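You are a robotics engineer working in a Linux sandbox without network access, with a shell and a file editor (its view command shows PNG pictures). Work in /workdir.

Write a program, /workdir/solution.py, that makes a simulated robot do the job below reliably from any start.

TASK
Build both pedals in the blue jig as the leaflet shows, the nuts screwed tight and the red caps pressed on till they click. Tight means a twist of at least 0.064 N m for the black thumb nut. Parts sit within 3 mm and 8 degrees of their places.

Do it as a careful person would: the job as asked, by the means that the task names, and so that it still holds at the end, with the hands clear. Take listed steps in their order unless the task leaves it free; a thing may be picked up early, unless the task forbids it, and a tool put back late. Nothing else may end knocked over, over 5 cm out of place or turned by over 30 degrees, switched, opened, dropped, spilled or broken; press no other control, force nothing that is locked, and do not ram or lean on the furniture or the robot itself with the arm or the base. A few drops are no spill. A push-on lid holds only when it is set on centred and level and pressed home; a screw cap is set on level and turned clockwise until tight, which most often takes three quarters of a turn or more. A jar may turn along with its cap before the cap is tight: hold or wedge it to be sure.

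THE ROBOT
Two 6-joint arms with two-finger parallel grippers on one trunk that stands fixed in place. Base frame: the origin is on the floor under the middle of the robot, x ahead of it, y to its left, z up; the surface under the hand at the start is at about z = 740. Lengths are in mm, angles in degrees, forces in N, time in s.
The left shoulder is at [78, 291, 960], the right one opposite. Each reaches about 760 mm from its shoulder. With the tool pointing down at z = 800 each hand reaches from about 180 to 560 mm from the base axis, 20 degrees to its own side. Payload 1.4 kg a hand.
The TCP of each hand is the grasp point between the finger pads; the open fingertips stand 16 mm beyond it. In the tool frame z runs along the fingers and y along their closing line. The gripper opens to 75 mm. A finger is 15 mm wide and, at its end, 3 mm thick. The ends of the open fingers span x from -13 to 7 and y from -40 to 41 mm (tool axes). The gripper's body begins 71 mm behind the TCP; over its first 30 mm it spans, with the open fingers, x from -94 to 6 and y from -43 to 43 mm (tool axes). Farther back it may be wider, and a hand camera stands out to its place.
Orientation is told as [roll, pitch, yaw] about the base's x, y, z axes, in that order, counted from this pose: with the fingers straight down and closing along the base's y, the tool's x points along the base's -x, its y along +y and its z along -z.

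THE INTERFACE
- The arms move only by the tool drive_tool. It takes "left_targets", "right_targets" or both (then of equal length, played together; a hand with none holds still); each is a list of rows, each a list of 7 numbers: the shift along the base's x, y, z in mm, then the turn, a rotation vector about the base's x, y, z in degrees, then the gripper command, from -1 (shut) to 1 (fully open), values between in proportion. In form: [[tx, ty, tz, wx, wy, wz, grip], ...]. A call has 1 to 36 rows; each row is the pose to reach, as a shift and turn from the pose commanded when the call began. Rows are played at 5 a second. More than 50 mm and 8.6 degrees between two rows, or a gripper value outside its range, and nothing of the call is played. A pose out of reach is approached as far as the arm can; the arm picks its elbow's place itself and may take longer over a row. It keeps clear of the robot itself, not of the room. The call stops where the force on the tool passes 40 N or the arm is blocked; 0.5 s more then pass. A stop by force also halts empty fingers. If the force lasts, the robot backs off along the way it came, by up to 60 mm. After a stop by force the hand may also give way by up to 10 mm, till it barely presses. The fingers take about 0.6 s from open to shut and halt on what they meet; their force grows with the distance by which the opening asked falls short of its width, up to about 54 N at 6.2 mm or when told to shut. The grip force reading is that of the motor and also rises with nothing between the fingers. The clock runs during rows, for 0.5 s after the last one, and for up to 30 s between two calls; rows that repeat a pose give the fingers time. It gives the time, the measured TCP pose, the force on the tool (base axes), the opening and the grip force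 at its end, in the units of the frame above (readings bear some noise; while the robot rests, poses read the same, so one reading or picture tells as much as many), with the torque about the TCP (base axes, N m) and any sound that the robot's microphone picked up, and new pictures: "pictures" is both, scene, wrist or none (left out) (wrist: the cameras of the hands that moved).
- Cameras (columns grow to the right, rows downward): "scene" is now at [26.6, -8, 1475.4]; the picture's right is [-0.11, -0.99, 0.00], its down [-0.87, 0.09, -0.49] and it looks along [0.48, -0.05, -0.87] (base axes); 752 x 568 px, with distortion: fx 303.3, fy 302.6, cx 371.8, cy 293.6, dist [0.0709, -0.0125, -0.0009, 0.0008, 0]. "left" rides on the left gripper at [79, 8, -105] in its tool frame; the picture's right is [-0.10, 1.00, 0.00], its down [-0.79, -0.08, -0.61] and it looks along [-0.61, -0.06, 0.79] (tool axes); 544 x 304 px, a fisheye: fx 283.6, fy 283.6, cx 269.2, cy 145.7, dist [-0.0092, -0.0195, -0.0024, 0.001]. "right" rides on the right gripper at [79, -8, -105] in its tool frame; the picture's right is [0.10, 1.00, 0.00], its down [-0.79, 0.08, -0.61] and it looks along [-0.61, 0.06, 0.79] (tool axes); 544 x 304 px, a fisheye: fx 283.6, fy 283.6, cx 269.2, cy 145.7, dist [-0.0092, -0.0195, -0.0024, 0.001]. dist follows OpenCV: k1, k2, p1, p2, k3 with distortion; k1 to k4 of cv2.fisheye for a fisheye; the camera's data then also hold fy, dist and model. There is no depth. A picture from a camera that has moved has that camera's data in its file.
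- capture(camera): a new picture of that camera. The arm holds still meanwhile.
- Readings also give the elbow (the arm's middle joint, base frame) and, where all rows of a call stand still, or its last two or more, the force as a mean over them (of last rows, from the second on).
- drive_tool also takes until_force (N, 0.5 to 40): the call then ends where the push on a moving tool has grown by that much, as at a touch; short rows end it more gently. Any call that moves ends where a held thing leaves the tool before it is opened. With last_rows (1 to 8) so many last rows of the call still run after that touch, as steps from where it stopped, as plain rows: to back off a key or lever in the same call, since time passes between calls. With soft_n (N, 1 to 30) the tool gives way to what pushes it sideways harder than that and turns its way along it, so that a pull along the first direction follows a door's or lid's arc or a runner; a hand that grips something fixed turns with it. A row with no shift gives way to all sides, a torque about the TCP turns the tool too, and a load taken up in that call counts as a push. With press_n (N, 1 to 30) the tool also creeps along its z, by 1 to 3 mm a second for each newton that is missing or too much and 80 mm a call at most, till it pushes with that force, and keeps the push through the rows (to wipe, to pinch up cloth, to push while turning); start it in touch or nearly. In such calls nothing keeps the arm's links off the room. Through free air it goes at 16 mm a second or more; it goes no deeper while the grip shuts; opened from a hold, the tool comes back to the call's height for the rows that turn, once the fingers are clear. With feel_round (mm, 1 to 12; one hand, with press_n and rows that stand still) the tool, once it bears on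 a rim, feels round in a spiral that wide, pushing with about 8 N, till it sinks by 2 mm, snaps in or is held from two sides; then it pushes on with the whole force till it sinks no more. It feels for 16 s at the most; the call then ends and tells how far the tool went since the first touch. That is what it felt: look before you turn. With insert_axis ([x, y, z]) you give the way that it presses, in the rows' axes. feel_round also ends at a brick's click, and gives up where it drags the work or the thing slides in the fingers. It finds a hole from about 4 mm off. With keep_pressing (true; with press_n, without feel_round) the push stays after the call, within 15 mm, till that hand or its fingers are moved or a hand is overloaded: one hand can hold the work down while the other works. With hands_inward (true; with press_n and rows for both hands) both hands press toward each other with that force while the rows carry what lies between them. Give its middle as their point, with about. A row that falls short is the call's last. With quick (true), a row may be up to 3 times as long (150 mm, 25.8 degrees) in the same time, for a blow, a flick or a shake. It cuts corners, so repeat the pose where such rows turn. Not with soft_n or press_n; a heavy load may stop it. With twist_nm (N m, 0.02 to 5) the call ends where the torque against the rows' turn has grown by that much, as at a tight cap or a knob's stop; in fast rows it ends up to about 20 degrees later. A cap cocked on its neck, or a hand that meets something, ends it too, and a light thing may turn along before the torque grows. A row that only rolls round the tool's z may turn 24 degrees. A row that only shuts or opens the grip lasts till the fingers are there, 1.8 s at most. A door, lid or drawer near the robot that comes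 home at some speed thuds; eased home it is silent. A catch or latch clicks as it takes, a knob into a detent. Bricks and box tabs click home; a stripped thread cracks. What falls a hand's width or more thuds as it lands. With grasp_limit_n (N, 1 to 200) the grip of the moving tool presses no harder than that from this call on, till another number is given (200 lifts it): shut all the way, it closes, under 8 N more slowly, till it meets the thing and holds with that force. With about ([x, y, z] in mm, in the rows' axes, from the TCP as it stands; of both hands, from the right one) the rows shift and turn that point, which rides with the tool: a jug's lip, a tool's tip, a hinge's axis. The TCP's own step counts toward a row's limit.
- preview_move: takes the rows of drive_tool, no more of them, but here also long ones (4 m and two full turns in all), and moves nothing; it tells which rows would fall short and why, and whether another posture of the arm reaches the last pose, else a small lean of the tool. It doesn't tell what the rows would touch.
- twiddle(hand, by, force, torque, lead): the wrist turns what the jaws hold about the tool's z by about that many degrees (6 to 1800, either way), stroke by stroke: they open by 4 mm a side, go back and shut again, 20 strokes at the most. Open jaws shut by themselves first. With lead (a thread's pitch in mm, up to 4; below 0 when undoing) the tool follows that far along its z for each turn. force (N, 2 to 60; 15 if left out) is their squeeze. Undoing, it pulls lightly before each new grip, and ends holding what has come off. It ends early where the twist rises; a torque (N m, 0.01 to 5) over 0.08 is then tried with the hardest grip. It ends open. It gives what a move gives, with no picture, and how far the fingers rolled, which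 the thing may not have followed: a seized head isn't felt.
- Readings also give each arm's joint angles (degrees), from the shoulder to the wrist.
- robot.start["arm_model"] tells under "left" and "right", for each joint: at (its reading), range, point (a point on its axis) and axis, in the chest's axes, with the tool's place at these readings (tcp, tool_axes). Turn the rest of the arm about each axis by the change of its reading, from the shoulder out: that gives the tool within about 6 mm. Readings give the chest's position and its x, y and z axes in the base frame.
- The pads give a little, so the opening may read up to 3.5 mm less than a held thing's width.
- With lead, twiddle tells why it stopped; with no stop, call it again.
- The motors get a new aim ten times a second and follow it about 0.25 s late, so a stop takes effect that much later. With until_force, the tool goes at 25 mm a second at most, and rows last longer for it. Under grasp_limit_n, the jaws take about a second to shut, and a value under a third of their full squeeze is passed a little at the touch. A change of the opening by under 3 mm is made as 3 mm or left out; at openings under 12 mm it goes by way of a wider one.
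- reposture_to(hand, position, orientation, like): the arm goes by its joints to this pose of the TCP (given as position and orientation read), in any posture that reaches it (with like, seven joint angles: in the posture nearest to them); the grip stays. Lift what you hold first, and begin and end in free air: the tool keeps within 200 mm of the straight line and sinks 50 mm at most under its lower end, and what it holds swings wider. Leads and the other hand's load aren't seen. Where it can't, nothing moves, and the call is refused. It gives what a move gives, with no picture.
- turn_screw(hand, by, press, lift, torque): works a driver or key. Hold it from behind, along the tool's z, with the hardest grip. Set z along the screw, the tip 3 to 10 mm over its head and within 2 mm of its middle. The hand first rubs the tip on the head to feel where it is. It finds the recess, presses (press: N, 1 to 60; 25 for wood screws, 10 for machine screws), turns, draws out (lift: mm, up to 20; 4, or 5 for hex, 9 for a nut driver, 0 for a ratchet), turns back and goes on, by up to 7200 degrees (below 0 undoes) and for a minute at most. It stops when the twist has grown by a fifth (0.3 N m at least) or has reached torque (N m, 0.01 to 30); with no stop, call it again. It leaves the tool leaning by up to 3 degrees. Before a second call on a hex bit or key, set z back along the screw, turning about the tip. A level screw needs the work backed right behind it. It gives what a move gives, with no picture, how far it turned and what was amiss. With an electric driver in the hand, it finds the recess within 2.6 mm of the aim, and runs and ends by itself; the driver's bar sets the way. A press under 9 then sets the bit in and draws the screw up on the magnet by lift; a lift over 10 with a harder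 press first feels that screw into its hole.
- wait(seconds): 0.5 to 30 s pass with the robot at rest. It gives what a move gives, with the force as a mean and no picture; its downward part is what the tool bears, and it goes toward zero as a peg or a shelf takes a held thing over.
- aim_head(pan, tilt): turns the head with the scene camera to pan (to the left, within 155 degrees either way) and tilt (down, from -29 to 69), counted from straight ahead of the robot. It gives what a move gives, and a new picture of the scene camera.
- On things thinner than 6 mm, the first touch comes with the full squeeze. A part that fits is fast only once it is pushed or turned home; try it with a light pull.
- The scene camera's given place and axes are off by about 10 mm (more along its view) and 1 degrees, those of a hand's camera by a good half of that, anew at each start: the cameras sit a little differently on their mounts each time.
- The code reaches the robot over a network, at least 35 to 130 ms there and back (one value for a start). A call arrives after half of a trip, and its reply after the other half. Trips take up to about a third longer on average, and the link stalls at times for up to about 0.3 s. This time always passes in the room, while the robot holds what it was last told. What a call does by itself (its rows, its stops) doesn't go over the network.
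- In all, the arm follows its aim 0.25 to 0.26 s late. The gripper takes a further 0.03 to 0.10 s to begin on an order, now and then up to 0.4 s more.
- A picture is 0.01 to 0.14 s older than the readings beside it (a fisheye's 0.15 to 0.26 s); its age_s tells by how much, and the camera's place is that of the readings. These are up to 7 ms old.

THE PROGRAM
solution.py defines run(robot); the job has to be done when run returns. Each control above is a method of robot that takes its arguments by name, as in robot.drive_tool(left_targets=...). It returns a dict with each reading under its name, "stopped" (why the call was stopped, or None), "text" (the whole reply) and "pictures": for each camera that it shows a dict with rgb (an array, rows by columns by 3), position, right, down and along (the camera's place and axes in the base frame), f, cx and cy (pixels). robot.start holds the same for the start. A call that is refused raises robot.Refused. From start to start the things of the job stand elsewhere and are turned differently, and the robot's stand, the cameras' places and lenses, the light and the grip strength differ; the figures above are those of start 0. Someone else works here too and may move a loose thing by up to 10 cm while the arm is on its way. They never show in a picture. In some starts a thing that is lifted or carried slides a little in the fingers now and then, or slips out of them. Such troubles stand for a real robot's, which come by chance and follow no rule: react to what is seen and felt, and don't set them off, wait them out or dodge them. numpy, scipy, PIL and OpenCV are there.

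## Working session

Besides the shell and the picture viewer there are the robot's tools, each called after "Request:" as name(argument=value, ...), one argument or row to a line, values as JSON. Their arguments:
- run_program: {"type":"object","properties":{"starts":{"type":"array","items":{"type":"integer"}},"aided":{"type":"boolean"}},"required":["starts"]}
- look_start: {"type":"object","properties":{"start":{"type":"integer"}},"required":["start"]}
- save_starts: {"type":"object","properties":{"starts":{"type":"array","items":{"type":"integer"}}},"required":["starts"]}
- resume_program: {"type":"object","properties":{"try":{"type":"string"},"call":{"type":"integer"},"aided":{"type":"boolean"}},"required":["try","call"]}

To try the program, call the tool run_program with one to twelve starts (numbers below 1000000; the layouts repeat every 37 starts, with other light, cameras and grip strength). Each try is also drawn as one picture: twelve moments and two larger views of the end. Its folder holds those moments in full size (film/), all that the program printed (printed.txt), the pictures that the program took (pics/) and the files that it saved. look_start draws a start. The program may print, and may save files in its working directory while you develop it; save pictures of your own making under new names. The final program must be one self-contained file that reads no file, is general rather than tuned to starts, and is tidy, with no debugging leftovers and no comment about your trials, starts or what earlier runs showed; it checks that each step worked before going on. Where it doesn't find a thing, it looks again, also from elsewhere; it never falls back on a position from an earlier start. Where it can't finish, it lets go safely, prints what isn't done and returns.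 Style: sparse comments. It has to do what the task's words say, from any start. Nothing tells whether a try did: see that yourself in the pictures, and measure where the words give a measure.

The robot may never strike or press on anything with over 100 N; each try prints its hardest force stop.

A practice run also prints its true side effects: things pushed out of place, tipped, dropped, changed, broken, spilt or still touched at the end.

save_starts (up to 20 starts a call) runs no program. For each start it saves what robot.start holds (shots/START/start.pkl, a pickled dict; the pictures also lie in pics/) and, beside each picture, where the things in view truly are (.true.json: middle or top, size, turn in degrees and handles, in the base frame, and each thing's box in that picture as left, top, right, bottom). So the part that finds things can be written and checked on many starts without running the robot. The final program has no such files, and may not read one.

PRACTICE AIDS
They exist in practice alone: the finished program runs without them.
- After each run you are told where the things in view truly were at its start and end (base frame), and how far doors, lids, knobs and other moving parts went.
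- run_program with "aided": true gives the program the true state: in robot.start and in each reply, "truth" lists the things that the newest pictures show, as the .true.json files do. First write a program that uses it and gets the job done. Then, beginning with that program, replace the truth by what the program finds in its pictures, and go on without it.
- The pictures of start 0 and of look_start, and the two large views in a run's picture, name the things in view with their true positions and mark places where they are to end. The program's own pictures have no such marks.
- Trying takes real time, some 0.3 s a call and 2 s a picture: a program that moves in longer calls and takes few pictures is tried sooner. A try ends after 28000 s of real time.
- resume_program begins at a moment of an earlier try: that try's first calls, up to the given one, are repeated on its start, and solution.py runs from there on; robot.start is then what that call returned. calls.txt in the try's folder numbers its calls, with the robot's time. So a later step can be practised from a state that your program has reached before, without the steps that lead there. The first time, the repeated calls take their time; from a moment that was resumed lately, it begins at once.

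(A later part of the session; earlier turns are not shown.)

```bash
cd /workdir; cat src/c_vision.py
```

```text
class Thing:
    """A rigid set of solids. With a hand, its pose is told in that hand's tool frame, else in the board's."""

    def __init__(self, kind, solids, pose=None, cov=None):
        self.kind, self.solids = kind, solids
        self.pose = pose or Pose()
        self.rest, self.cov = self.pose, cov
        self.hand = None
        self.trusted, self.shade = True, 1.0
        self.found, self.shown = 0.0, 0
        self.skin = np.vstack([solid.skin(3 if solid.radius < 100 else 12) for solid in solids])

    def put(self, pose, cov, hand=None):
        """Pictures may then move the thing from this pose as far as `cov` allows."""
        self.pose = self.rest = pose
        self.cov, self.hand = cov, hand


class Part(Thing):
    """A part of a pedal. While it is not trusted, its pose only tells where it was last."""

    def __init__(self, kind, place=None):
        super().__init__(kind, SHAPES[kind], None if place is None else Pose(place), spread((0.3, 0.3, 0.2), 0.6))
        self.trusted = self.traced = place is not None
        self.rise = 16 if kind in RINGS else 24  # lifted by this much, it is free
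        self.seat, self.misses, self.pushes, self.tried, self.shunned = None, 0, 0, [], []
        self.waiting = self.stuck = self.snapped = self.done = False


class View:
    """A picture with its lens. The camera sits at `mount` on a carrier (tool or head) that stands at `pose`."""

    def __init__(self, picture, pose, mount=None, cov=None, hand=None):
        self.rgb = picture['rgb']
        self.f = np.array([picture['f'], picture.get('fy', picture['f'])])
        self.c = np.array([picture['cx'], picture['cy']])
        self.dist = np.array(picture.get('dist', np.zeros(5)), float)
        self.fisheye = picture.get('model') == 'fisheye'
        self.pose, self.mount, self.cov, self.hand = pose, mount or Pose(), cov, hand
        self.image = self.rgb.astype(np.float32)
        self.light = (self.image / 255) ** GAMMA
        self.size = np.array(self.rgb.shape[1::-1])
        self.cast = np.zeros(3)
        self.riders = []
        self.slopes = {}

    @property
    def camera(self):
        return self.pose @ self.mount

    def pixels(self, q):
        d = self.dist
        if self.fisheye:
            r = np.hypot(q[..., 0], q[..., 1]) + 1e-9
            t = np.arctan2(r, q[..., 2])
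            s = np.minimum(t * t, 2.0)
            t = t * (1 + s * (d[0] + s * (d[1] + s * (d[2] + s * d[3]))))
            return q[..., :2] * (t / r)[..., None] * self.f + self.c
        m = q[..., :2] / np.maximum(q[..., 2:], 1e-3)
        return self.bend(m) * self.f + self.c

    def bend(self, m):
        k1, k2, p1, p2, k3 = self.dist
        x, y = m[..., 0], m[..., 1]
        s = np.minimum(x * x + y * y, 3.0)
        k = 1 + s * (k1 + s * (k2 + s * k3))
        return np.stack([x * k + 2 * p1 * x * y + p2 * (s + 2 * x * x),
                         y * k + 2 * p2 * x * y + p1 * (s + 2 * y * y)], -1)

    def project(self, points):
        return self.pixels(self.camera.local(np.asarray(points, float)))

    def rays(self, uv):
        m, d = (np.asarray(uv, float) - self.c) / self.f, self.dist
        if self.fisheye:
            t = seen = np.hypot(m[..., 0], m[..., 1]) + 1e-12
            for _ in range(8):
                s = np.minimum(t * t, 2.0)
                t = seen / (1 + s * (d[0] + s * (d[1] + s * (d[2] + s * d[3]))))
            q = np.concatenate([m * (np.sin(t) / seen)[..., None], np.cos(t)[..., None]], -1)
        else:
            flat = m
            for _ in range(8):
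                flat = flat + m - self.bend(flat)
            q = unit(np.concatenate([flat, np.ones_like(flat[..., :1])], -1))
        return q @ self.camera.R.T

    def at_height(self, uv, z):
        eye, rays = self.camera.p, self.rays(uv)
        return eye + rays * ((z - eye[2]) / np.minimum(rays[..., 2], -1e-3))[..., None]

    def inside(self, uv, margin=3):
        ok = ((uv > margin) & (uv < self.size - 1 - margin)).all(-1)
        return ok & (np.linalg.norm((uv - self.c) / self.f, axis=-1) < (0.97 if self.fisheye else 1.6))

    def place(self, thing):
        return self.pose @ thing.pose if thing.hand is not None and thing.hand is self.hand else where(thing)

    def gradients(self, blur):
        if blur not in self.slopes:
            soft = cv2.GaussianBlur(tint(self.image).astype(np.float32), (0, 0), blur)
            self.slopes[blur] = np.concatenate(np.gradient(soft, axis=(1, 0)), -1) * 2.5 * np.hypot(blur, 1)
        return self.slopes[blur]


def where(thing):
    return thing.pose if thing.hand is None else thing.hand.pose @ thing.pose


GAMMA = 2.2
OPPONENT = np.array([[0.3, 0.45, 0.25], [1.3, -1.3, 0], [0.65, 0.65, -1.3]])


def tint(rgb):
    """Brightness and two hues, on a log scale."""
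    return np.log(rgb + 12.0) @ OPPONENT.T


def sample(image, uv):
    uv = np.asarray(uv, np.float32)
    flat = uv.reshape(-1, 2)
    x, y = np.clip(flat, 0, np.array(image.shape[1::-1]) - 1.001).T
    i, j = y.astype(int), x.astype(int)
    a, b = (x - j)[:, None], (y - i)[:, None]
    image = image.reshape(image.shape[0], image.shape[1], -1)
    out = (image[i, j] * (1 - a) + image[i, j + 1] * a) * (1 - b) + (image[i + 1, j] * (1 - a) + image[i + 1, j + 1] * a) * b
    return out.reshape(uv.shape[:-1] + image.shape[2:])


def trace(view, things, rays):
    """Depth, expected colour, stuff and owner of what each ray meets first."""
    eye = view.camera.p
    depth, up = np.full(len(rays), np.inf), np.zeros(len(rays))
    stuff, owner = np.zeros(len(rays), int), np.full(len(rays), -1)
    for n, thing in enumerate(things):
        pose = view.place(thing)
        e = pose.local(eye)
        for solid in thing.solids:
            to = pose.R @ (solid.centre - e)
            far = to @ to - solid.radius ** 2
            i = np.flatnonzero(rays @ to > np.sqrt(far)) if far > 0 else np.arange(len(rays))
            if len(i):
                t, normal, s = solid.cast(e, rays[i] @ pose.R)
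                hit = t < depth[i]
                i = i[hit]
                depth[i], up[i], stuff[i], owner[i] = t[hit], normal[hit] @ pose.R[2], s[hit], n
    light, shade = np.clip(up, 0, 1)[:, None], np.array([thing.shade for thing in things] + [1.0])[owner, None]
    return depth, (COLOURS[stuff, 0] * light + COLOURS[stuff, 1] * (1 - light)) * shade, stuff, owner


class Edges:
    """The edges that a view should show: where, which way, and the colours expected on their two sides."""

    FIELDS = 'owner solid index step local points uv normal first second sure'.split()

    def __init__(self, view, things, only=None, spacing=4.0, faint=0.2):
        camera, parts = view.camera, []
        for n, thing in enumerate(things):
            if not thing.trusted if only is None else thing not in only:
                continue
            pose = view.place(thing)
            eye = pose.local(camera.p)
            ahead = camera.axis @ pose.R
            for k, solid in enumerate(thing.solids):
                to = solid.centre - eye
                if solid.seen and to @ ahead > 0.35 * np.linalg.norm(to) - 1.4 * solid.radius:
                    reach = max(np.linalg.norm(to), 0.9 * solid.radius)
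                    step = 1.5 ** np.round(np.log(spacing * reach / view.f[0]) / np.log(1.5))
                    step *= 2 if solid.radius > 100 else 1
                    local, tangents, ok = solid.outline(eye, step)
                    i = np.flatnonzero(ok)
                    parts.append((0 * i + n, 0 * i + k, i, 0 * i + step, local[i], pose @ local[i], tangents[i] @ pose.R.T))
        parts = parts or [(np.zeros(0, int),) * 4 + (np.zeros((0, 3)),) * 3]
        self.owner, self.solid, self.index, self.step, self.local, self.points, tangents = map(np.concatenate, zip(*parts))
        self.uv = view.project(self.points)
        along = view.project(self.points + 0.1 * tangents) - self.uv
        self.normal = unit(along)[:, ::-1] * (1, -1)
        reach = np.linalg.norm(self.points - camera.p, axis=1)
        self.keep(view.inside(self.uv) & (np.linalg.norm(along, axis=1) * reach > 0.015 * view.f[0]))
        reach = np.linalg.norm(self.points - camera.p, axis=1)
        offsets = np.array([-1.6, -0.25, 0.25, 1.6])[:, None, None]
        rays = view.rays(self.uv + offsets * self.normal).reshape(-1, 3)
        depth, colour, stuff, owner = (a.reshape((4, -1) + a.shape[1:]) for a in trace(view, things, rays))
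        colour = tint(colour)
        self.first, self.second = colour[0], colour[3]
        self.sure = ~np.isin(stuff[[0, 3]].T, (OTHER, MIRROR))
        slack = 1.0 + reach / view.f[0]
        visible = (depth[1:3].max(0) > reach - slack) & (depth[1:3].min(0) > reach - 4 * slack)
        visible &= (owner[1] == self.owner) | (owner[2] == self.owner)
        contrast = np.linalg.norm(colour[2] - colour[1], axis=1)
        clean = np.linalg.norm(colour[0] - colour[1], axis=1) + np.linalg.norm(colour[3] - colour[2], axis=1) < 0.6 * contrast
        self.keep(visible & clean & ((contrast > faint) | ~self.sure.all(1)) & self.sure.any(1))

    def keep(self, mask):
        for name in self.FIELDS:
            if hasattr(self, name):
                setattr(self, name, getattr(self, name)[mask])

    def find(self, view, reach):
        """Looks across each edge; gives how far off it shows (px) and how well it matches (0 to 1)."""
        s = np.arange(-reach - 2.5, reach + 2.6, 0.5)
        line = self.uv[:, None] + s[:, None] * self.normal[:, None]
        aside = self.normal[:, None, ::-1] * (0.9, -0.9)
        rgb = (sample(view.image, line) + sample(view.image, line + aside) + sample(view.image, line - aside)) / 3
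        colour = tint(rgb) - view.cast
        before, after = colour[:, :-8], colour[:, 8:]
        light = sum(sample(view.light, line + k * aside) for k in (-1, 0, 1)) / 3
        jump = after - before
        size = np.linalg.norm(jump, axis=2)
        expected = np.where(self.sure[:, 1:, None], self.second[:, None], after) - np.where(self.sure[:, :1, None], self.first[:, None], before)
        score = np.maximum(0, (unit(jump) * unit(expected)).sum(2)) ** 2 * size / (size + 0.3 * np.linalg.norm(expected, axis=2) + 0.06)
        for seen, wanted, sure in ((before, self.first, self.sure[:, :1]), (after, self.second, self.sure[:, 1:])):
            miss = (((seen - wanted[:, None]) / (0.9, 0.4, 0.4)) ** 2).sum(2) / (1 + 0.25 * (expected ** 2).sum(2))
            score = score * np.where(sure, 1 / (1 + 0.5 * miss), 0.8)
        way = (light[:, 8:] - light[:, :-8]) / (light[:, 8:] + light[:, :-8] + 0.004)
        whole = ((light[:, 8:] - light[:, :-8]) * way).sum(2)
        rise = light[:, 3:] - light[:, :-3]
        rise = (rise[:, 1:] + rise[:, :-1]) / 2
        left, middle, right = ((rise[:, k:k + size.shape[1]] * way).sum(2) for k in (1, 2, 3))
        peak = (middle >= left) & (middle > right) & (middle > 0.25 * whole)
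        s = s[4:-4]
        best = (score * peak * np.exp(-0.5 * (s / (0.9 * reach)) ** 2)).argmax(1)
        i = np.arange(len(best)), best
        fine = 0.25 * (left[i] - right[i]) / np.minimum(left[i] - 2 * middle[i] + right[i], -1e-6)
        return s[best] + np.clip(fine, -0.25, 0.25), (score * peak)[i]


def image_motion(view, edges, things, free):
    """How each edge point moves in the picture (2 x n) for small motions of the free views and things."""
    camera = view.camera
    q = camera.local(edges.points)
    slope = np.stack([view.pixels(q + 0.01 * d) - edges.uv for d in np.eye(3)], -1) * 100 @ camera.R.T
    J = np.zeros((len(q), 2, 6 * len(free)))
    riding = np.array([t.hand is not None and t.hand is view.hand for t in things])[edges.owner]
    for k, item in enumerate(free):
        if item is view:
            i, sign, origin, axes = ~riding, -1, view.pose.p, np.eye(3)
        elif item in things:
            i, sign, origin = edges.owner == things.index(item), 1, view.place(item).p
            axes = view.place(item).R @ item.pose.R.T
        else:
            continue
        arm = (edges.points[i] - origin)[:, None]
        J[i, :, 6 * k:6 * k + 6] = sign * np.concatenate([slope[i] @ axes, np.cross(arm, slope[i]) @ axes], -1)
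    return J


def search(view, things, item, only=None, bright=False, count=700):
    """Coarse placing of a view or a thing within its uncertainty, by trying many poses on a blurred picture."""
    edges = Edges(view, things, only, spacing=6, faint=0.35)
    if len(edges.uv) < 12:
        return
    rng = np.random.default_rng(1)
    edges.keep(rng.permutation(len(edges.uv))[:350])
    J = image_motion(view, edges, things, [item])
    known = edges.sure.all(1) | bright
    jump = edges.second - edges.first
    wanted = (edges.normal[:, :, None] * (unit(jump) / np.clip(0.6 * np.linalg.norm(jump, axis=1), 0.3, 0.8)[:, None])[:, None])
    wanted = (wanted.reshape(-1, 6) * known[:, None]).astype(np.float32)
    information = np.linalg.inv(item.cov)
    mean, cov = np.zeros(6), item.cov
    size = np.sqrt(np.einsum('nia,ab,nib->n', J, cov, J).mean())
    for blur in [b for b in (8, 8, 5, 5, 3, 3, 2, 1.5) if b < max(size, 2.1)]:
        tries = mean + rng.standard_normal((count, 6)) @ np.linalg.cholesky(cov).T
        uv = np.clip(edges.uv + (tries @ J.reshape(-1, 6).T).reshape(count, -1, 2) + 0.5, 0, view.size - 1).astype(int)
        match = np.einsum('tnc,nc->tn', view.gradients(blur)[uv[..., 1], uv[..., 0]], wanted)
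        score = np.clip(match, -0.3, 1).sum(1) / max(known.sum(), 20) - 0.002 * np.einsum('ta,ab,tb->t', tries, information, tries)
        elite = tries[np.argsort(-score)[:count // 20]]
        mean, cov = elite.mean(0), 1.3 * np.cov(elite.T) + 0.03 * cov
    item.pose = item.pose.moved(mean)


def fit(views, things, free, only=None, reaches=(6, 3, 2), start=None, noise=0.55):
    """Moves the free views and things till their edges lie on the pictures'. Gives each thing's share of edges found."""
    start = start or [item.pose for item in free]
    prior = np.zeros((6 * len(free),) * 2)
    for k, item in enumerate(free):
        prior[6 * k:6 * k + 6, 6 * k:6 * k + 6] = np.linalg.inv(item.cov)
    for reach in reaches:
        rows, misses, weights, owners = [], [], [], []
        for view in views:
            scene = things + view.riders
            edges = Edges(view, scene, only)
            miss, weight = edges.find(view, reach)
            rows.append(np.einsum('ni,nia->na', edges.normal, image_motion(view, edges, scene, free)))
            misses.append(miss)
            weights.append(np.clip((weight - 0.08) / 0.35, 0, 1))
            owners += [scene[n] for n in edges.owner]
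            view.edges, view.miss, view.weight = edges, miss, weights[-1]
        J, miss, weight = np.vstack(rows), np.concatenate(misses), np.concatenate(weights)
        offset = np.concatenate([item.pose.minus(first) for item, first in zip(free, start)] + [np.zeros(0)])
        x = np.zeros(len(offset))
        for scale in np.geomspace(reach, max(0.6, reach / 4), 6):
            w = weight / (1 + ((miss - J @ x) / scale) ** 2) ** 2 / noise ** 2
            information = prior + (J.T * w) @ J
            x = np.linalg.solve(information, J.T @ (w * miss) - prior @ offset)
        for k, item in enumerate(free):
            item.pose = item.pose.moved(x[6 * k:6 * k + 6])
    cov = np.linalg.inv(information)
    for k, item in enumerate(free):
        item.fitted = cov[6 * k:6 * k + 6, 6 * k:6 * k + 6]
    found = np.minimum(1, 2 * weight) * (np.abs(miss - J @ x) < 1.0)
    tally = {}
    for thing, f in zip(owners, found):
        tally.setdefault(thing, []).append(f)
    for thing in things + [r for view in views for r in view.riders]:
        thing.shown = len(tally.get(thing, ()))
        thing.found = float(np.mean(tally.get(thing, 0.0)))
    return float(found.mean()) if len(found) else 0.0


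def balance(view, things):
    """Finds the picture's colour cast from the wood of the board."""
    uv = np.stack(np.meshgrid(*(np.arange(8, n, 14.0) for n in view.size)), -1).reshape(-1, 2)
    _, colour, stuff, _ = trace(view, things + view.riders, view.rays(uv))
    wood = (stuff == WOOD) & view.inside(uv)
    if wood.sum() > 25:
        view.cast = np.median(tint(sample(view.image, uv[wood])) - tint(colour[wood]), 0)
    return wood.sum() > 25
```

```bash
cd /workdir; cat src/d_arm.py src/f_cell.py
```

```text
DOWN = np.diag([-1.0, 1.0, -1.0])
FULL_GAP = 75.0
SPARE = 4.5  # room between an open finger and the part


class Trouble(Exception):
    """A step did not work."""
    def __init__(self, text): super().__init__(text); say('  raised:', text) #DEV


def attitude(heading, tilt):
    """Tool axes for fingers that point down, tilted toward the heading; the camera trails behind."""
    return turn(Z, heading) @ turn(Y, -tilt) @ DOWN


def spin(axis, angles, v):
    c, s = np.cos(angles)[:, None], np.sin(angles)[:, None]
    return v * c + np.cross(axis, v) * s + (v @ axis)[..., None] * axis * (1 - c)


def sweep(axis, a, b):
    return np.arctan2(np.cross(a, b) @ axis, (a * b).sum(-1) - (a @ axis) * (b @ axis))


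def camera_pose(picture):
    return Pose(picture['position'], square(np.array([picture['right'], picture['down'], picture['along']]).T))


class Arm:
    """Kinematics in the base frame; joint angles are in radians."""

    def __init__(self, model, chest):
        moving = [k for k, (low, high) in enumerate(model['range']) if high > low]
        self.at, self.range = np.radians(model['at'])[moving], np.radians(model['range'])[moving]
        self.points, self.axes = chest @ np.array(model['point'])[moving], unit(np.array(model['axis'])[moving]) @ chest.R.T
        self.tool = chest @ Pose(model['tcp'], square(np.array(model['tool_axes']).T))
        self.wrist = self.points[5] + self.axes[5] * ((self.points[4] - self.points[5]) @ self.axes[5])

    def forward(self, q):
        link, points, axes = Pose(), [], []
        for point, axis, change in zip(self.points, self.axes, q - self.at):
            points.append(link @ point)
            axes.append(link.R @ axis)
            link = link @ Pose().turned(rot(axis * change), point)
        return link @ self.tool, np.array(points), np.array(axes)

    def inverse(self, p, R):
        """Joint angles for many poses at once, and for each joint the degrees left to its limit."""
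        a, P = self.axes, self.points
        G = R @ self.tool.R.T
        wrist = p + G @ (self.wrist - self.tool.p) - P[0]
        d0 = sweep(a[0], self.wrist - P[0], wrist)
        roll, side = spin(a[0], -d0, G @ a[5]), spin(a[0], -d0, G @ a[4])
        u, v = a[1] @ a[5], a[1] @ np.cross(a[4], a[5])
        d4 = np.arcsin(np.clip(roll @ a[1] * np.sign(v) / np.hypot(u, v), -1, 1)) - np.arctan(u / v)
        pitch = sweep(a[1], spin(a[4], d4, a[5]), roll)
        d5 = sweep(a[5], a[4], spin(a[4], -d4, spin(a[1], -pitch, side)))
        span = P[0] + spin(a[0], -d0, wrist) - spin(a[1], pitch, self.wrist - P[3]) - P[1]
        upper, fore = P[2] - P[1], P[3] - P[2]
        lengths = np.linalg.norm(upper) * np.linalg.norm(fore)
        bend = np.arccos(np.clip(((span * span).sum(1) - upper @ upper - fore @ fore) / (2 * lengths), -1, 1))
        bent = sweep(a[1], upper, fore)
        d2 = np.sign(bent) * bend - bent
        d1 = sweep(a[1], upper + spin(a[1], d2, fore), span)
        q = wrap(self.at + np.c_[d0, d1, d2, pitch - d1 - d2, d4, d5] - self.range.mean(1), 2 * np.pi) + self.range.mean(1)
        room = np.degrees(np.minimum(q - self.range[:, 0], self.range[:, 1] - q))
        room[:, 2] = np.minimum(room[:, 2], np.degrees(bend) - 16)
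        room[:, 0] = np.minimum(room[:, 0], (np.hypot(wrist[:, 0], wrist[:, 1]) - 90) / 3)
        return q, room

    def joints(self, pose):
        return self.inverse(pose.p[None], pose.R[None])[0][0]


class Hand:
    """One arm. A Kalman filter, fed by pictures, tells how the true pose differs from the one that the motors read."""

    SPREADS = np.r_[np.radians([1.2, 1.2, 1.2, 2, 2, 2, 0, 0.08, 0.12, 0.5, 0.5, 0, 0, 0, 0, 0.3, 0.3, 0, 0.08]),
                    10, 10, 6, np.radians([0.5, 0.5, 1.3, 0.12, 0.12, 0.2, 0.35, 0.3, 0.25])]
    BACKLASH = np.radians(0.15)
    STIFFNESS = np.array([450, 420, 250, 45, 45, 45]) * 1000.0  # N mm per radian

    def __init__(self, cell, side):
        self.cell, self.robot, self.side = cell, cell.robot, side
        start = self.robot.start
        self.arm = Arm(start['arm_model'][side], Pose(start['chest position'], square(np.array(start['chest axes']).T)))
        self.x, self.P = np.zeros(len(self.SPREADS)), np.diag(self.SPREADS ** 2)
        self.x[18] = self.BACKLASH
        self.q, self.slack, self.parked, self.sounds = None, 0.0, False, ''
        self.load, self.width = None, 0.0
        self.hear(start)
        self.sent, self.opening = self.read, FULL_GAP
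        self.lens = self.mount = self.read.inv() @ camera_pose(start['pictures'][side])
        self.shapes = {}

    def hear(self, reply):
        roll, pitch, yaw = reply[self.side + '_orientation']
        self.gap, self.force = reply[self.side + '_finger_gap'], np.array(reply[self.side + '_contact_force'])
        self.sounds += str(reply.get('heard') or '')
        self.note(Pose(reply[self.side + '_position'], turn(Z, yaw) @ turn(Y, pitch) @ turn(X, roll) @ DOWN))

    def note(self, read):
        q = self.arm.joints(read)
        if self.q is not None:
            self.slack = float(np.clip(self.slack + (q - self.q)[0] / max(self.x[18], self.BACKLASH / 3), -1, 1))
            keep = np.ones(len(self.x))
            keep[-6:] = 0.9 * np.exp(-np.abs(q - self.q) / np.radians(12))
            self.x, self.P = self.x * keep, self.P * np.outer(keep, keep) + np.diag((1 - keep ** 2) * self.SPREADS ** 2)
        self.read, self.q = read, q

    def effects(self, q, slack):
        """How joint offsets, sag, backlash, the board's place and free play each move the tool."""
        tool, points, axes = self.arm.forward(q)
        J = np.vstack([np.cross(axes, tool.p - points).T, axes.T])
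        masses = [((points[1] + points[2]) / 2, 12, 2), ((points[2] + points[3]) / 2, 10, 3), (points[3], 4, 3),
                  (points[5], 4, 5), ((points[5] + tool.p) / 2, 6, 6)]
        torque = sum(weight / 1000 * (np.cross(at - points, -Z) * axes).sum(1) * (np.arange(6) < carriers)
                     for at, weight, carriers in masses)
        return np.hstack([J, J * (torque - (0, 9, 4.5, 0.3, 0, 0)), J * np.tanh(torque / 0.1), -J[:, :1] * slack,
                          lever(tool.p - self.cell.base.p), J])

    @property
    def pose(self):
        return self.cell.base.inv() @ self.read.moved(self.effects(self.q, self.slack) @ self.x)

    @property
    def frame(self):
        """The board's pose as this arm finds it."""
        return self.cell.base.moved(-self.x[19:25])

    @property
    def lag(self):
        return (self.read.p - self.sent.p) @ self.cell.base.R

    def doubt(self):
        H = both(self.cell.base.R.T) @ self.effects(self.q, self.slack)
        return H, H @ self.P @ H.T + spread(0.25, 0.08)

    def learn(self, pose, cov):
        H, S = self.doubt()
        K = self.P @ H.T @ np.linalg.inv(S)
        self.x = self.x + K @ pose.minus(self.pose)
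        self.P = self.P - K @ (S - cov) @ K.T
        self.P = (self.P + self.P.T) / 2

    def aims(self, poses, loose):
        """The readings at which the hand truly has these poses; if loose, the base motor stands in the middle of its play."""
        slack, error, aims = self.slack, self.effects(self.q, self.slack) @ self.x, []
        link = self.q[0] - slack * self.x[18]
        for pose in poses:
            true = self.cell.base @ pose
            for k in range(3):
                q = self.arm.joints(true.moved(-error))
                if k == 1:
                    change = q[0] - slack * self.x[18] - link
                    link += change
                    slack = 0.0 if loose else np.sign(change) if abs(change) > np.radians(0.03) else 0.6 * slack
                error = self.effects(q, slack) @ self.x
            aims.append(true.moved(-error))
        return aims

    def pressing(self, pose, force):
        """The pose to ask for so that the soft arm, held up at this pose, presses straight down with that force."""
        tool, points, axes = self.arm.forward(self.arm.joints(self.cell.base @ pose))
        J = both(self.cell.base.R.T) @ np.vstack([np.cross(axes, tool.p - points).T, axes.T])
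        return pose.moved(-force * J @ (J[2] / self.STIFFNESS))

    def drive(self, poses, gap=None, pace=25.0, trim=0.0, dwell=1, loose=False, **options):
        """Goes through these true poses, `pace` mm a row. `trim` is the share of the arm's lag that is made up for."""
        self.opening = self.opening if gap is None else gap
        self.parked = False
        origin = self.sent.moved(trim * self.read.minus(self.sent))
        rows, last = [], origin
        for aim in self.aims(poses, loose) or [origin]:
            step = aim.minus(last)
            count = int(max(np.linalg.norm(step[:3]) / pace, np.degrees(np.linalg.norm(step[3:])) / 8.4)) + 1
            rows += [last.moved(step * (k + 1) / count) for k in range(count)]
            last = aim
        rows += [last] * dwell
        grip = float(np.clip(2 * self.opening / FULL_GAP - 1, -1, 1))
        for k in range(0, len(rows), 36):
            steps = [row.minus(origin) for row in rows[k:k + 36]]
            targets = [[*map(float, np.r_[step[:3], np.degrees(step[3:])]), grip] for step in steps]
            reply = self.robot.drive_tool(**{self.side + '_targets': targets}, **options)
            self.hear(reply)
            origin = rows[k:k + 36][-1]
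            self.sent = self.read if reply['stopped'] else origin
            if reply['stopped']:
                say('  STOP', reply['stopped'][:150]) #DEV
                break
        if self.load is not None:
            self.check_hold(reply)
        return reply

    def check_hold(self, reply):
        if reply['stopped']:
            self.hear(self.robot.wait(seconds=1))
        if self.gap < 0.65 * self.width:
            part = self.release()
            part.trusted = False
            raise Trouble('the %s slipped out of the fingers' % part.kind)

    def release(self):
        part, self.load = self.load, None
        part.solids = SHAPES[part.kind]
        part.put(where(part), spread(1.5, 3))
        self.drive([], self.width + 2 * SPARE + 1, dwell=3)
        return part

    def reach(self, p, R, margin=6):
        """For poses in the board's frame: joint angles, and a cost that is endless out of reach."""
        q, room = self.arm.inverse(self.frame @ p, self.frame.R @ R)
        return q, np.where(room.min(1) > margin, np.maximum(0, 1 - room / 28) ** 2 @ (3, 3, 9, 3, 3, 3), np.inf)

    def reaches(self, pose, margin=6):
        return np.isfinite(self.reach(pose.p[None], pose.R[None], margin)[1][0])

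    def shape(self, gap):
        gap = round(gap)
        if gap not in self.shapes:
            self.shapes[gap] = Bulk(hand_solids(gap, self.lens))
        return self.shapes[gap]

    def body(self):
        body = Thing('hand', hand_solids(self.gap, self.lens))
        body.hand, body.trusted = self, False
        return body

    def fingers(self):
        fingers = Thing('fingers', finger_solids(self.gap))
        fingers.hand, fingers.trusted = self, False
        return fingers

    def view(self):
        picture = self.robot.capture(camera=self.side)['pictures'][self.side]
        view = View(picture, self.pose, self.mount, self.doubt()[1], self)
        view.riders = [self.fingers()]
        return view

    def calibrate(self, picture):
        """Finds where the camera truly sits from the outline of the open fingers."""
        view = View(picture, Pose(), self.mount, None, self)
        fingers = self.fingers()
        fingers.cov, fingers.trusted = spread(5, 0.35), True
        backdrop = Thing('backdrop', [box((-3000, 3000), (-3000, 3000), (60, 70), OTHER, False)])
        search(view, [fingers, backdrop], fingers, bright=True)
        found = fit([view], [fingers], [fingers], reaches=(5, 3, 2, 2), start=[Pose()], noise=0.4)
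        if found > 0.5:
            self.mount = fingers.pose.inv() @ self.mount
        return found


class Cell:
    """The workplace as the robot knows it."""

    def __init__(self, robot):
        self.robot, self.mishaps = robot, (Trouble, robot.Refused, ValueError)
        self.base = Pose((350, 0, TABLE_HEIGHT + THICKNESS))
        self.hands = [Hand(self, side) for side in ('left', 'right')]
        self.board = Thing('board', board_solids())
        self.bench, self.shelf = Thing('bench', bench_solids()), Thing('shelf', [box((-150, 146), (-480, 480), (800, 841), FINGER, False)])
        shoulders = [Turned([(0, 840), (72, 840), (72, 1100), (0, 1100)], FINGER, hand.arm.points[0]) for hand in self.hands]
        self.trunk = Thing('trunk', [box((-150, 167), (-500, 500), (779, 862), FINGER)] + shoulders)
        self.parts = [Part(kind, place) for kind, place in HOMES] + [Part(kind) for kind in STRAYS for _ in range(2)]
        self.adrift = True
        self.settle(self.base)
        for hand in self.hands:
            hand.calibrate(robot.start['pictures'][hand.side])

    def settle(self, base):
        self.base = base
        self.shelf.pose = self.trunk.pose = base.inv()

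    def scene(self):
        return [self.board] + [part for part in self.parts if part.trusted]

    def obstacles(self, *but):
        """What stands about; a part that is not found yet could be anywhere."""
        hazes = {min(part.skin[:, 2].max() + 10, 90) for part in self.parts if not part.trusted}
        standing = [thing for thing in self.scene() if thing not in but and thing.hand is None]
        return [self.bench, self.trunk] + standing + [Thing('haze', [box(*AREA.T, (0, top), OTHER)]) for top in sorted(hazes)[-1:]]

    def park(self, hand):
        if not hand.parked:
            side = np.sign(hand.arm.points[0, 1])
            place = 270, side * min(390, 480 + side * self.base.p[1]), TABLE_HEIGHT + 260
            self.move(hand, hand.frame.inv() @ Pose(place, attitude(10 * side, 5)), FULL_GAP)
            hand.parked = True

    def travel(self, hand, goal, gap=None):
        self.park(next(other for other in self.hands if other is not hand))
        self.move(hand, goal, gap)

    def move(self, hand, goal, gap=None):
        """Takes a hand through free air to a pose; the fingers go to `gap` on the way."""
        bulk = hand.shape(hand.opening if hand.load is None else max(hand.gap, 0))
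        if hand.load is not None:
            bulk, gap = bulk.carrying(hand.load, hand.load.pose), None
        elif gap is not None:
            bulk = Bulk(bulk.blocks + hand.shape(gap).blocks) if abs(gap - hand.opening) > 1 else bulk
        room = Room(self.obstacles())
        if gap is not None and room.clearance(hand.pose, bulk) < 2:
            self.move(hand, goal)
            reply = hand.drive([goal], gap, dwell=3)
        else:
            reply = hand.drive(free_path(hand, goal, room, bulk), gap, pace=30)
        if not reply['stopped'] and 4.5 < np.linalg.norm(hand.lag) < 40:
            reply = hand.drive([goal], trim=0.7)
        if reply['stopped'] or np.linalg.norm(hand.pose.p - goal.p) > 15:
            raise Trouble('the %s hand did not get through: %s' % (hand.side, reply['stopped']))

    def look(self, hand, *free, learn=True):
        """Takes a picture, and corrects from it the hand's pose and those of the given things."""
        view, scene = hand.view(), self.scene()
        items = [view, *free]
        expected, poses, cov = view.pose, [item.pose for item in items], view.cov
        start, results = [expected] + [thing.rest for thing in free], []

        def match(reaches):
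            share = fit([view], scene, items, reaches=reaches, start=start)
            return self.board.found if self.board.shown > 40 else share + 0.1

        for widen in (0, 1):
            view.cov = cov + widen * spread(8, 1.5) + (not learn) * spread(1, 0.3)
            restore(items, poses)
            if np.sqrt(np.trace(view.cov[:3, :3])) > 3.5:
                search(view, scene + view.riders, view, only=[thing for thing in scene if thing.hand is None])
            balance(view, scene)
            quality = match((6, 3, 2))
            results.append((quality - 0.1 * widen, [item.pose for item in items]))
            if quality > 0.65:
                break
        if widen and results[0][0] > results[1][0]:
            view.cov, widen = cov, 0
            restore(items, results[0][1])
            quality = match((2,))
        note('look', hand, view, expected, quality, free, poses[1:]) #DEV
        view.good = quality > 0.48 and len(view.miss) > 25
        if not view.good:
            restore(items, poses)
            if self.board.shown > 150 and quality < 0.3:
                self.adrift = True
                raise Trouble('the board is not where it was')
        elif learn:
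            hand.P[19:22, 19:22] += widen * 25 * np.eye(3)
            hand.learn(view.pose, view.fitted + spread(0.2, 0.06) / 2)
            for part in scene[1:]:
                if part.shown > 25 and part.hand is None and not part.done:
                    part.misses = part.misses + 1 if part.found < 0.1 else 0
                    if part.misses: say('    missing?', part.kind, f1(part.pose.p), part.shown, '%.2f' % part.found, part.misses) #DEV
        return view


def restore(items, poses):
    for item, pose in zip(items, poses):
        item.pose = pose
```

```bash
cd /workdir; cat src/e_plan.py
```

```text
SYMMETRY = {'spindle': 60, 'body': 180, 'reflector': 180}


class Bulk:
    """Convex blocks that move together."""

    def __init__(self, blocks):
        self.blocks = blocks
        most = max(len(block.planes) for block in blocks)
        self.planes = np.stack([np.resize(block.planes, (most, 4)) for block in blocks], 1).astype(np.float32)
        self.skin = np.vstack([block.skin(15) for block in blocks] + [block.corners for block in blocks])

    def carrying(self, thing, pose):
        corners = [(x, y, z) for x, y, z in itertools.product(*zip(thing.skin.min(0), thing.skin.max(0)))]
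        return Bulk(self.blocks + [Block(pose @ corners, OTHER)])


class Room:
    """What a hand must keep clear of."""

    def __init__(self, things):
        self.points = np.vstack([where(thing) @ thing.skin for thing in things])
        self.slabs = [(where(thing), solid) for thing in things for solid in thing.solids if solid.radius > 100]

    def clearance(self, pose, bulk, most=20.0):
        skin = pose @ bulk.skin
        near = self.points[((self.points > skin.min(0) - most) & (self.points < skin.max(0) + most)).all(1)]
        gaps = [solid.distance(at.local(skin)).min() for at, solid in self.slabs]
        if len(near):
            local = np.vstack([pose.local(near).T, np.ones(len(near))]).astype(np.float32)
            gaps.append((bulk.planes @ local).max(0).min())
        return float(min([most, *gaps]))


class Grip:
    """The tool's pose in a part's frame when it holds the part at a point, `depth` along the fingers."""

    def __init__(self, point, R, width, depth, cost, aside=0.3):
        self.pose = Pose(point - R @ (aside, 0, depth), R)
        self.point, self.width, self.cost = np.array(point, float), width, cost
        self.opening = min(FULL_GAP, width + 2 * SPARE)
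        self.shallow = cost >= 3  # taken with the fingertips on the ground


def ring_grip(kind, tilt, below, cost, aside=0.3):
    """A grip whose fingertips end `below` the ring's foot."""
    _, r, _, h, _ = RINGS[kind]
    corner = (6.3 - abs(aside)) * abs(np.sin(np.radians(tilt)))
    depth = 14 - (h / 2 + below - corner) / np.cos(np.radians(tilt))
    return Grip(Z * h / 2, attitude(0, tilt), 2 * r, np.clip(depth, 5, 10 if below > 0 else 14), cost, aside)


def grips_for(kind):
    upright, around = range(-55, 56, 5), range(-140, 141, 5)
    slanted = [t for t in around if 30 < abs(t) < 95]  # for a long part that lies flat
    if kind in RINGS:
        return [ring_grip(kind, t, 3, 0) for t in upright] + [ring_grip(kind, t, -1.3, 3, np.clip(t / 3, -4, 4)) for t in upright]
    if kind == 'spindle':
        grips = [Grip(Z * z, attitude(a, t), width, 5, cost) for a in range(0, 60, 10) for t in upright
                 for z, width, cost in ((60, 8.9, 0), (98, 6.9, 0.7))]
        return grips + [Grip(Z * z, attitude(a, t), width, 11.5, 4 + abs(z - 55) / 15, -2 * np.sign(t)) for a in range(0, 60, 10)
                        for t in slanted for z, width in ((40, 9.7), (60, 8.9), (82, 7.6))]
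    if kind == 'reflector':
        grips = [Grip(Z * 53, attitude(a, t), width, 8, cost) for t in upright for a, width, cost in ((0, 6.6, 0), (90, 13.7, 0.5))]
        return grips + [Grip(Z * 51 - turn(Z, a) @ X * 3.3 * np.sign(t), attitude(a, t), width, depth, 3) for t in slanted
                        for a, width, depth in ((0, 6.6, 8), (90, 13.7, 12 if abs(t) < 70 else 10))]
    if kind == 'cap':
        grips = [Grip(Z * z, attitude(0, t), 26, depth, cost + extra) for t in around
                 for z, cost in ((15, 0), (7, 2), (20, 2)) for depth, extra in ((5, 0), (9, 0.7), (12, 2.5))]
        return grips + [Grip(Z * 13.5, turn(X, a) @ attitude(0, t), 27, depth, cost) for a in (90, -90) for t in (0, 5, 10)
                        for depth, cost in ((6, 2), (13, 3.5), (18, 6))]
    grips = [Grip(Z * 71, attitude(a, t), 25.8, depth, cost) for a in range(0, 180, 15) for t in around
             for depth, cost in ((7, 0), (10, 0.7), (12.5, 3))]
    grips += [Grip(Z * z, attitude(a, t), 20.2, depth, 0.3 + abs(a) / 20 + cost) for z in (24, 36, 46) for a in (-30, -15, 0, 15, 30)
              for t in around if abs(t) > 35 for depth, cost in ((8, 0), (11.5, 2))]
    for y in (-36.6, 36.6):
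        grips += [Grip((0, y, 56), attitude(90, t), 19.3, 6, 1.5) for t in around]
        grips += [Grip((0, y, z), attitude(0, t), 13, 6, 2.5) for z in (24, 46) for t in around if abs(t) > 35]
        grips += [Grip((0, y, 34.9), turn(X, a) @ attitude(0, t), 61.8, 7, 2) for a in (90, -90) for t in range(0, 360, 10)]
    return grips


@functools.lru_cache(None)
def grips_of(kind):
    own = Room([Thing(kind, SHAPES[kind])])
    fingers = functools.lru_cache(None)(lambda gap: Bulk(finger_blocks(gap, 1)))
    return [grip for grip in grips_for(kind) if own.clearance(grip.pose, fingers(grip.opening)) > 1.5]


class Stop:
    """A place where a part is taken or left: it moves upright over `rise`, and is let go at one of the heights in `drops`.
    The last carry may only begin at a stop that is ready. A stop without a rise is the hand that holds the part."""

    def __init__(self, pose, rise, drops=(0.0,), cost=0.0, ready=True, room=None, drop_cost=0.04):
        self.pose, self.rise, self.drops, self.cost, self.ready, self.room = pose, rise, drops, cost, ready, room
        self.drop_cost = drop_cost


class Leg:
    """One carry: which hand, which grip, the part's pose at both ends, and the open hand's way in and out."""

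    def __init__(self, router, start, end, cost):
        _, self.hand, self.grip, self.source = router.parts(*start)
        self.stop, _, _, self.target = router.parts(*end)
        self.approach, (self.drop, self.retreat) = router.checked[start][1], router.checked[end]
        self.cost = cost


def awkwardness(R):
    """A hand sees best, and sags least, when it points down with a slight tilt."""
    tilt = np.degrees(np.arctan2(-R[:, 2, 0], -R[:, 2, 2])) - 12
    return (tilt / np.where(tilt > 0, 24, 40)) ** 2 + 12 * R[:, 2, 1] ** 2


class Router:
    """Finds the cheapest carries that take a part to a goal, setting it down on the way where one grip cannot do."""

    def __init__(self, hands, grips, part, room, start, goals, spots=()):
        self.hands, self.grips, self.room, self.stops = hands, grips, room, [start, *goals, *spots]
        self.own, self.goals = Room([Thing(part.kind, SHAPES[part.kind])]), 1 + len(goals)
        self.turns = [Pose(R=turn(Z, a)) for a in range(0, 360, SYMMETRY.get(part.kind, 15))]
        if part.kind in RINGS or part.kind == 'reflector':
            self.turns += [spun @ Pose(Z * part.skin[:, 2].max(), turn(X, 180)) for spun in self.turns]
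        held = [[spun @ grip.pose for spun in self.turns] for grip in grips]
        p, R = np.array([[h.p for h in row] for row in held]), np.array([[h.R for h in row] for row in held])
        self.cost = np.full((len(self.stops), len(hands)) + p.shape[:2], np.inf, np.float32)
        for n, stop in enumerate(self.stops):
            if stop.rise is None:
                self.cost[n] = 0
                continue
            at, axes = stop.pose @ p, stop.pose.R @ R
            usable = (axes[..., 2, 2] < -0.55) & (np.abs(axes[..., 2, 1]) < 0.6)
            at, axes = at[usable], axes[usable]
            for h, hand in enumerate(hands):
                low, high = (hand.reach(at + Z * z, axes)[1] for z in (stop.drops[0], stop.rise + 12))
                self.cost[n, h][usable] = awkwardness(axes) + (low + high) / 2 + stop.cost
        for (h, hand), (g, grip) in itertools.product(enumerate(hands), enumerate(grips)):
            self.cost[0, h, g] += 2 * sum(used is hand and alike(grip, other) for used, other in part.tried)
        self.cost += np.array([grip.cost for grip in grips], np.float32)[:, None] / 2
        self.cost = self.cost.reshape(len(self.stops), -1, len(self.turns))
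        self.useful = np.flatnonzero(np.isfinite(self.cost).any(2).sum(0) > 1)
        self.cost = self.cost[:, self.useful]
        self.best, self.checked = self.cost.min(2), {}

    def parts(self, n, k, s):
        h, g = divmod(self.useful[k], len(self.grips))
        return self.stops[n], self.hands[h], self.grips[g], self.stops[n].pose @ self.turns[s]

    def way_out(self, hand, pose, grip):
        """The shift that takes the open hand clear of the part itself: upward if it can, else back along the fingers."""
        tool = pose @ grip.pose
        for way in (Z, -tool.axis):
            for length in range(8, 130, 8):
                gap = self.own.clearance(grip.pose.shifted(way @ pose.R * length), hand.shape(grip.opening))
                if gap < 1 or not hand.reaches(tool.shifted(way * length)):
                    break
                if gap > 7 and length >= 24:
                    return way * length

    def check(self, n, k, s):
        stop, hand, grip, pose = self.parts(n, k, s)
        if stop.rise is None:
            self.checked[n, k, s] = 0, None
            return
        room, bulk, tool = stop.room or self.room, hand.shape(grip.opening), pose @ grip.pose
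        penalty, way = np.inf, None
        for drop in stop.drops:
            gap = room.clearance(tool.shifted(Z * drop), bulk)
            if drop == stop.drops[-1] or min(gap, room.clearance(tool.shifted(Z * drop), hand.shape(grip.width))) > 2:
                way = self.way_out(hand, pose.shifted(Z * drop), grip) if gap > -0.5 else None
                break
        if way is not None:
            shifts = [Z * z for z in np.arange(drop + 8, stop.rise + 30, 16)] + [Z * drop + way * t for t in (0.5, 1)]
            above = min(room.clearance(tool.shifted(shift), bulk) for shift in shifts)
            if above > 2:
                penalty = 1.5 * (1 - min(gap, 5) / 5) ** 2 + 6 * max(0, 1 - gap) + 2 * (1 - min(above, 10) / 10) ** 2
                penalty += stop.drop_cost * (drop - stop.drops[0])
        self.checked[n, k, s] = drop, way
        self.cost[n, k, s] += penalty
        self.best[n, k] = self.cost[n, k].min()

    def cheapest(self, most_legs):
        """The cost and the chain of (stop, grip) pairs, as far as the checks made so far allow."""
        unready = np.array([0 if stop.ready else np.inf for stop in self.stops], np.float32)
        fetched = np.where(np.arange(len(self.stops)) == 0, 0, np.inf).astype(np.float32)  # to get the part to each stop
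        finish, layers, best = self.best[1:self.goals].min(0), [], (np.inf, [])
        for count in range(most_legs):
            at = np.flatnonzero(np.isfinite(fetched))
            if not len(at):
                break
            holding = fetched[at, None] + self.best[at]
            total = holding + unready[at, None] + finish
            m, k = np.unravel_index(total.argmin(), total.shape)
            if total[m, k] < best[0]:
                chain = [(at[m], k), (1 + self.best[1:self.goals, k].argmin(), k)]
                for before, held in reversed(layers):
                    n = chain[0][0]
                    g = (held.min(0) + self.best[n]).argmin()
                    chain = [(before[held[:, g].argmin()], g), (n, g)] + chain
                best = float(total[m, k]), chain
            if count < most_legs - 1:
                layers.append((at, holding))
                fetched = (holding.min(0) + self.best).min(1) + 3
                fetched[:self.goals] = np.inf
        return best

    def legs(self, most_legs=1):
        for _ in range(4000 if len(self.useful) else 0):
            cost, chain = self.cheapest(most_legs)
            chain = [(n, k, int(self.cost[n, k].argmin())) for n, k in chain]
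            unchecked = {key for key in chain if key not in self.checked}
            if not unchecked:
                return [Leg(self, start, end, cost) for start, end in zip(chain[::2], chain[1::2])]
            for key in unchecked:
                self.check(*key)
        return []


def alike(a, b):
    difference = a.pose.minus(b.pose)
    return np.linalg.norm(a.point - b.point) < 5 and np.degrees(np.linalg.norm(difference[3:])) < 18


def crossing(hand, a, b, bulge, room, bulk, margin):
    """The poses between two, by the joints and with a bulge; None unless they keep the margin from the room."""
    qa, qb = (hand.reach(pose.p[None], pose.R[None])[0][0] for pose in (a, b))
    count = int(max(np.linalg.norm(a.p - b.p) / 12, np.degrees(np.abs(qa - qb).max()) / 4, np.abs(bulge).max() / 1.2)) + 1
    base, floors, path = hand.frame.inv(), [room.clearance(pose, bulk) - 0.5 for pose in (a, b)], {}
    for k in sorted(range(1, count), key=lambda k: -(k & -k)):
        t = k / count
        pose = path[k] = base @ hand.arm.forward(qa + t * (qb - qa) + np.radians(bulge) * np.sin(np.pi * t))[0]
        needed = min(margin, *(floor + 0.2 * np.linalg.norm(pose.p - end.p) for floor, end in zip(floors, (a, b))))
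        if room.clearance(pose, bulk) < needed or bulge.any() and 0.15 < t < 0.85 and not hand.reaches(pose):
            return None
    return [path[k] for k in range(2, count - 1, 2)]


def free_path(hand, goal, room, bulk):
    """Poses that lead to the goal clear of the room: up, across by the joints, and down."""
    ends = []
    for pose in (hand.pose, goal):
        least, lifts = min(room.clearance(pose, bulk), 3) - 0.5, [pose]
        for z in range(15, 181, 15):
            lifted = pose.shifted(Z * z)
            if not hand.reaches(lifted) or room.clearance(lifted, bulk) < least:
                break
            lifts.append(lifted)
        ends.append(lifts)
    steps = [{min(k, len(lifts) - 1) for k in (0, 2, 4, 7, 10, 12)} for lifts in ends]
    plain = np.array([(0, out - up, -out, 0, 0, 0) for up in (0, 15, 30, 50) for out in (0, 12)], float)
    wild = np.random.default_rng(0).normal(0, 20, (40, 6))
    for margin, bulges in ((14, plain), (7, plain), (7, wild)):
        for i, j, bulge in sorted(itertools.product(*steps, bulges), key=lambda way: 15 * (way[0] + way[1]) + 4 * np.abs(way[2]).sum()):
            a, b = ends[0][i], ends[1][j]
            path = crossing(hand, a, b, bulge, room, bulk, margin)
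            if path is not None:
                return [a] * (2 if i else 0) + path + [b] * (2 if j else 0) + [goal]
    raise Trouble('no free way for the %s hand' % hand.side)
```

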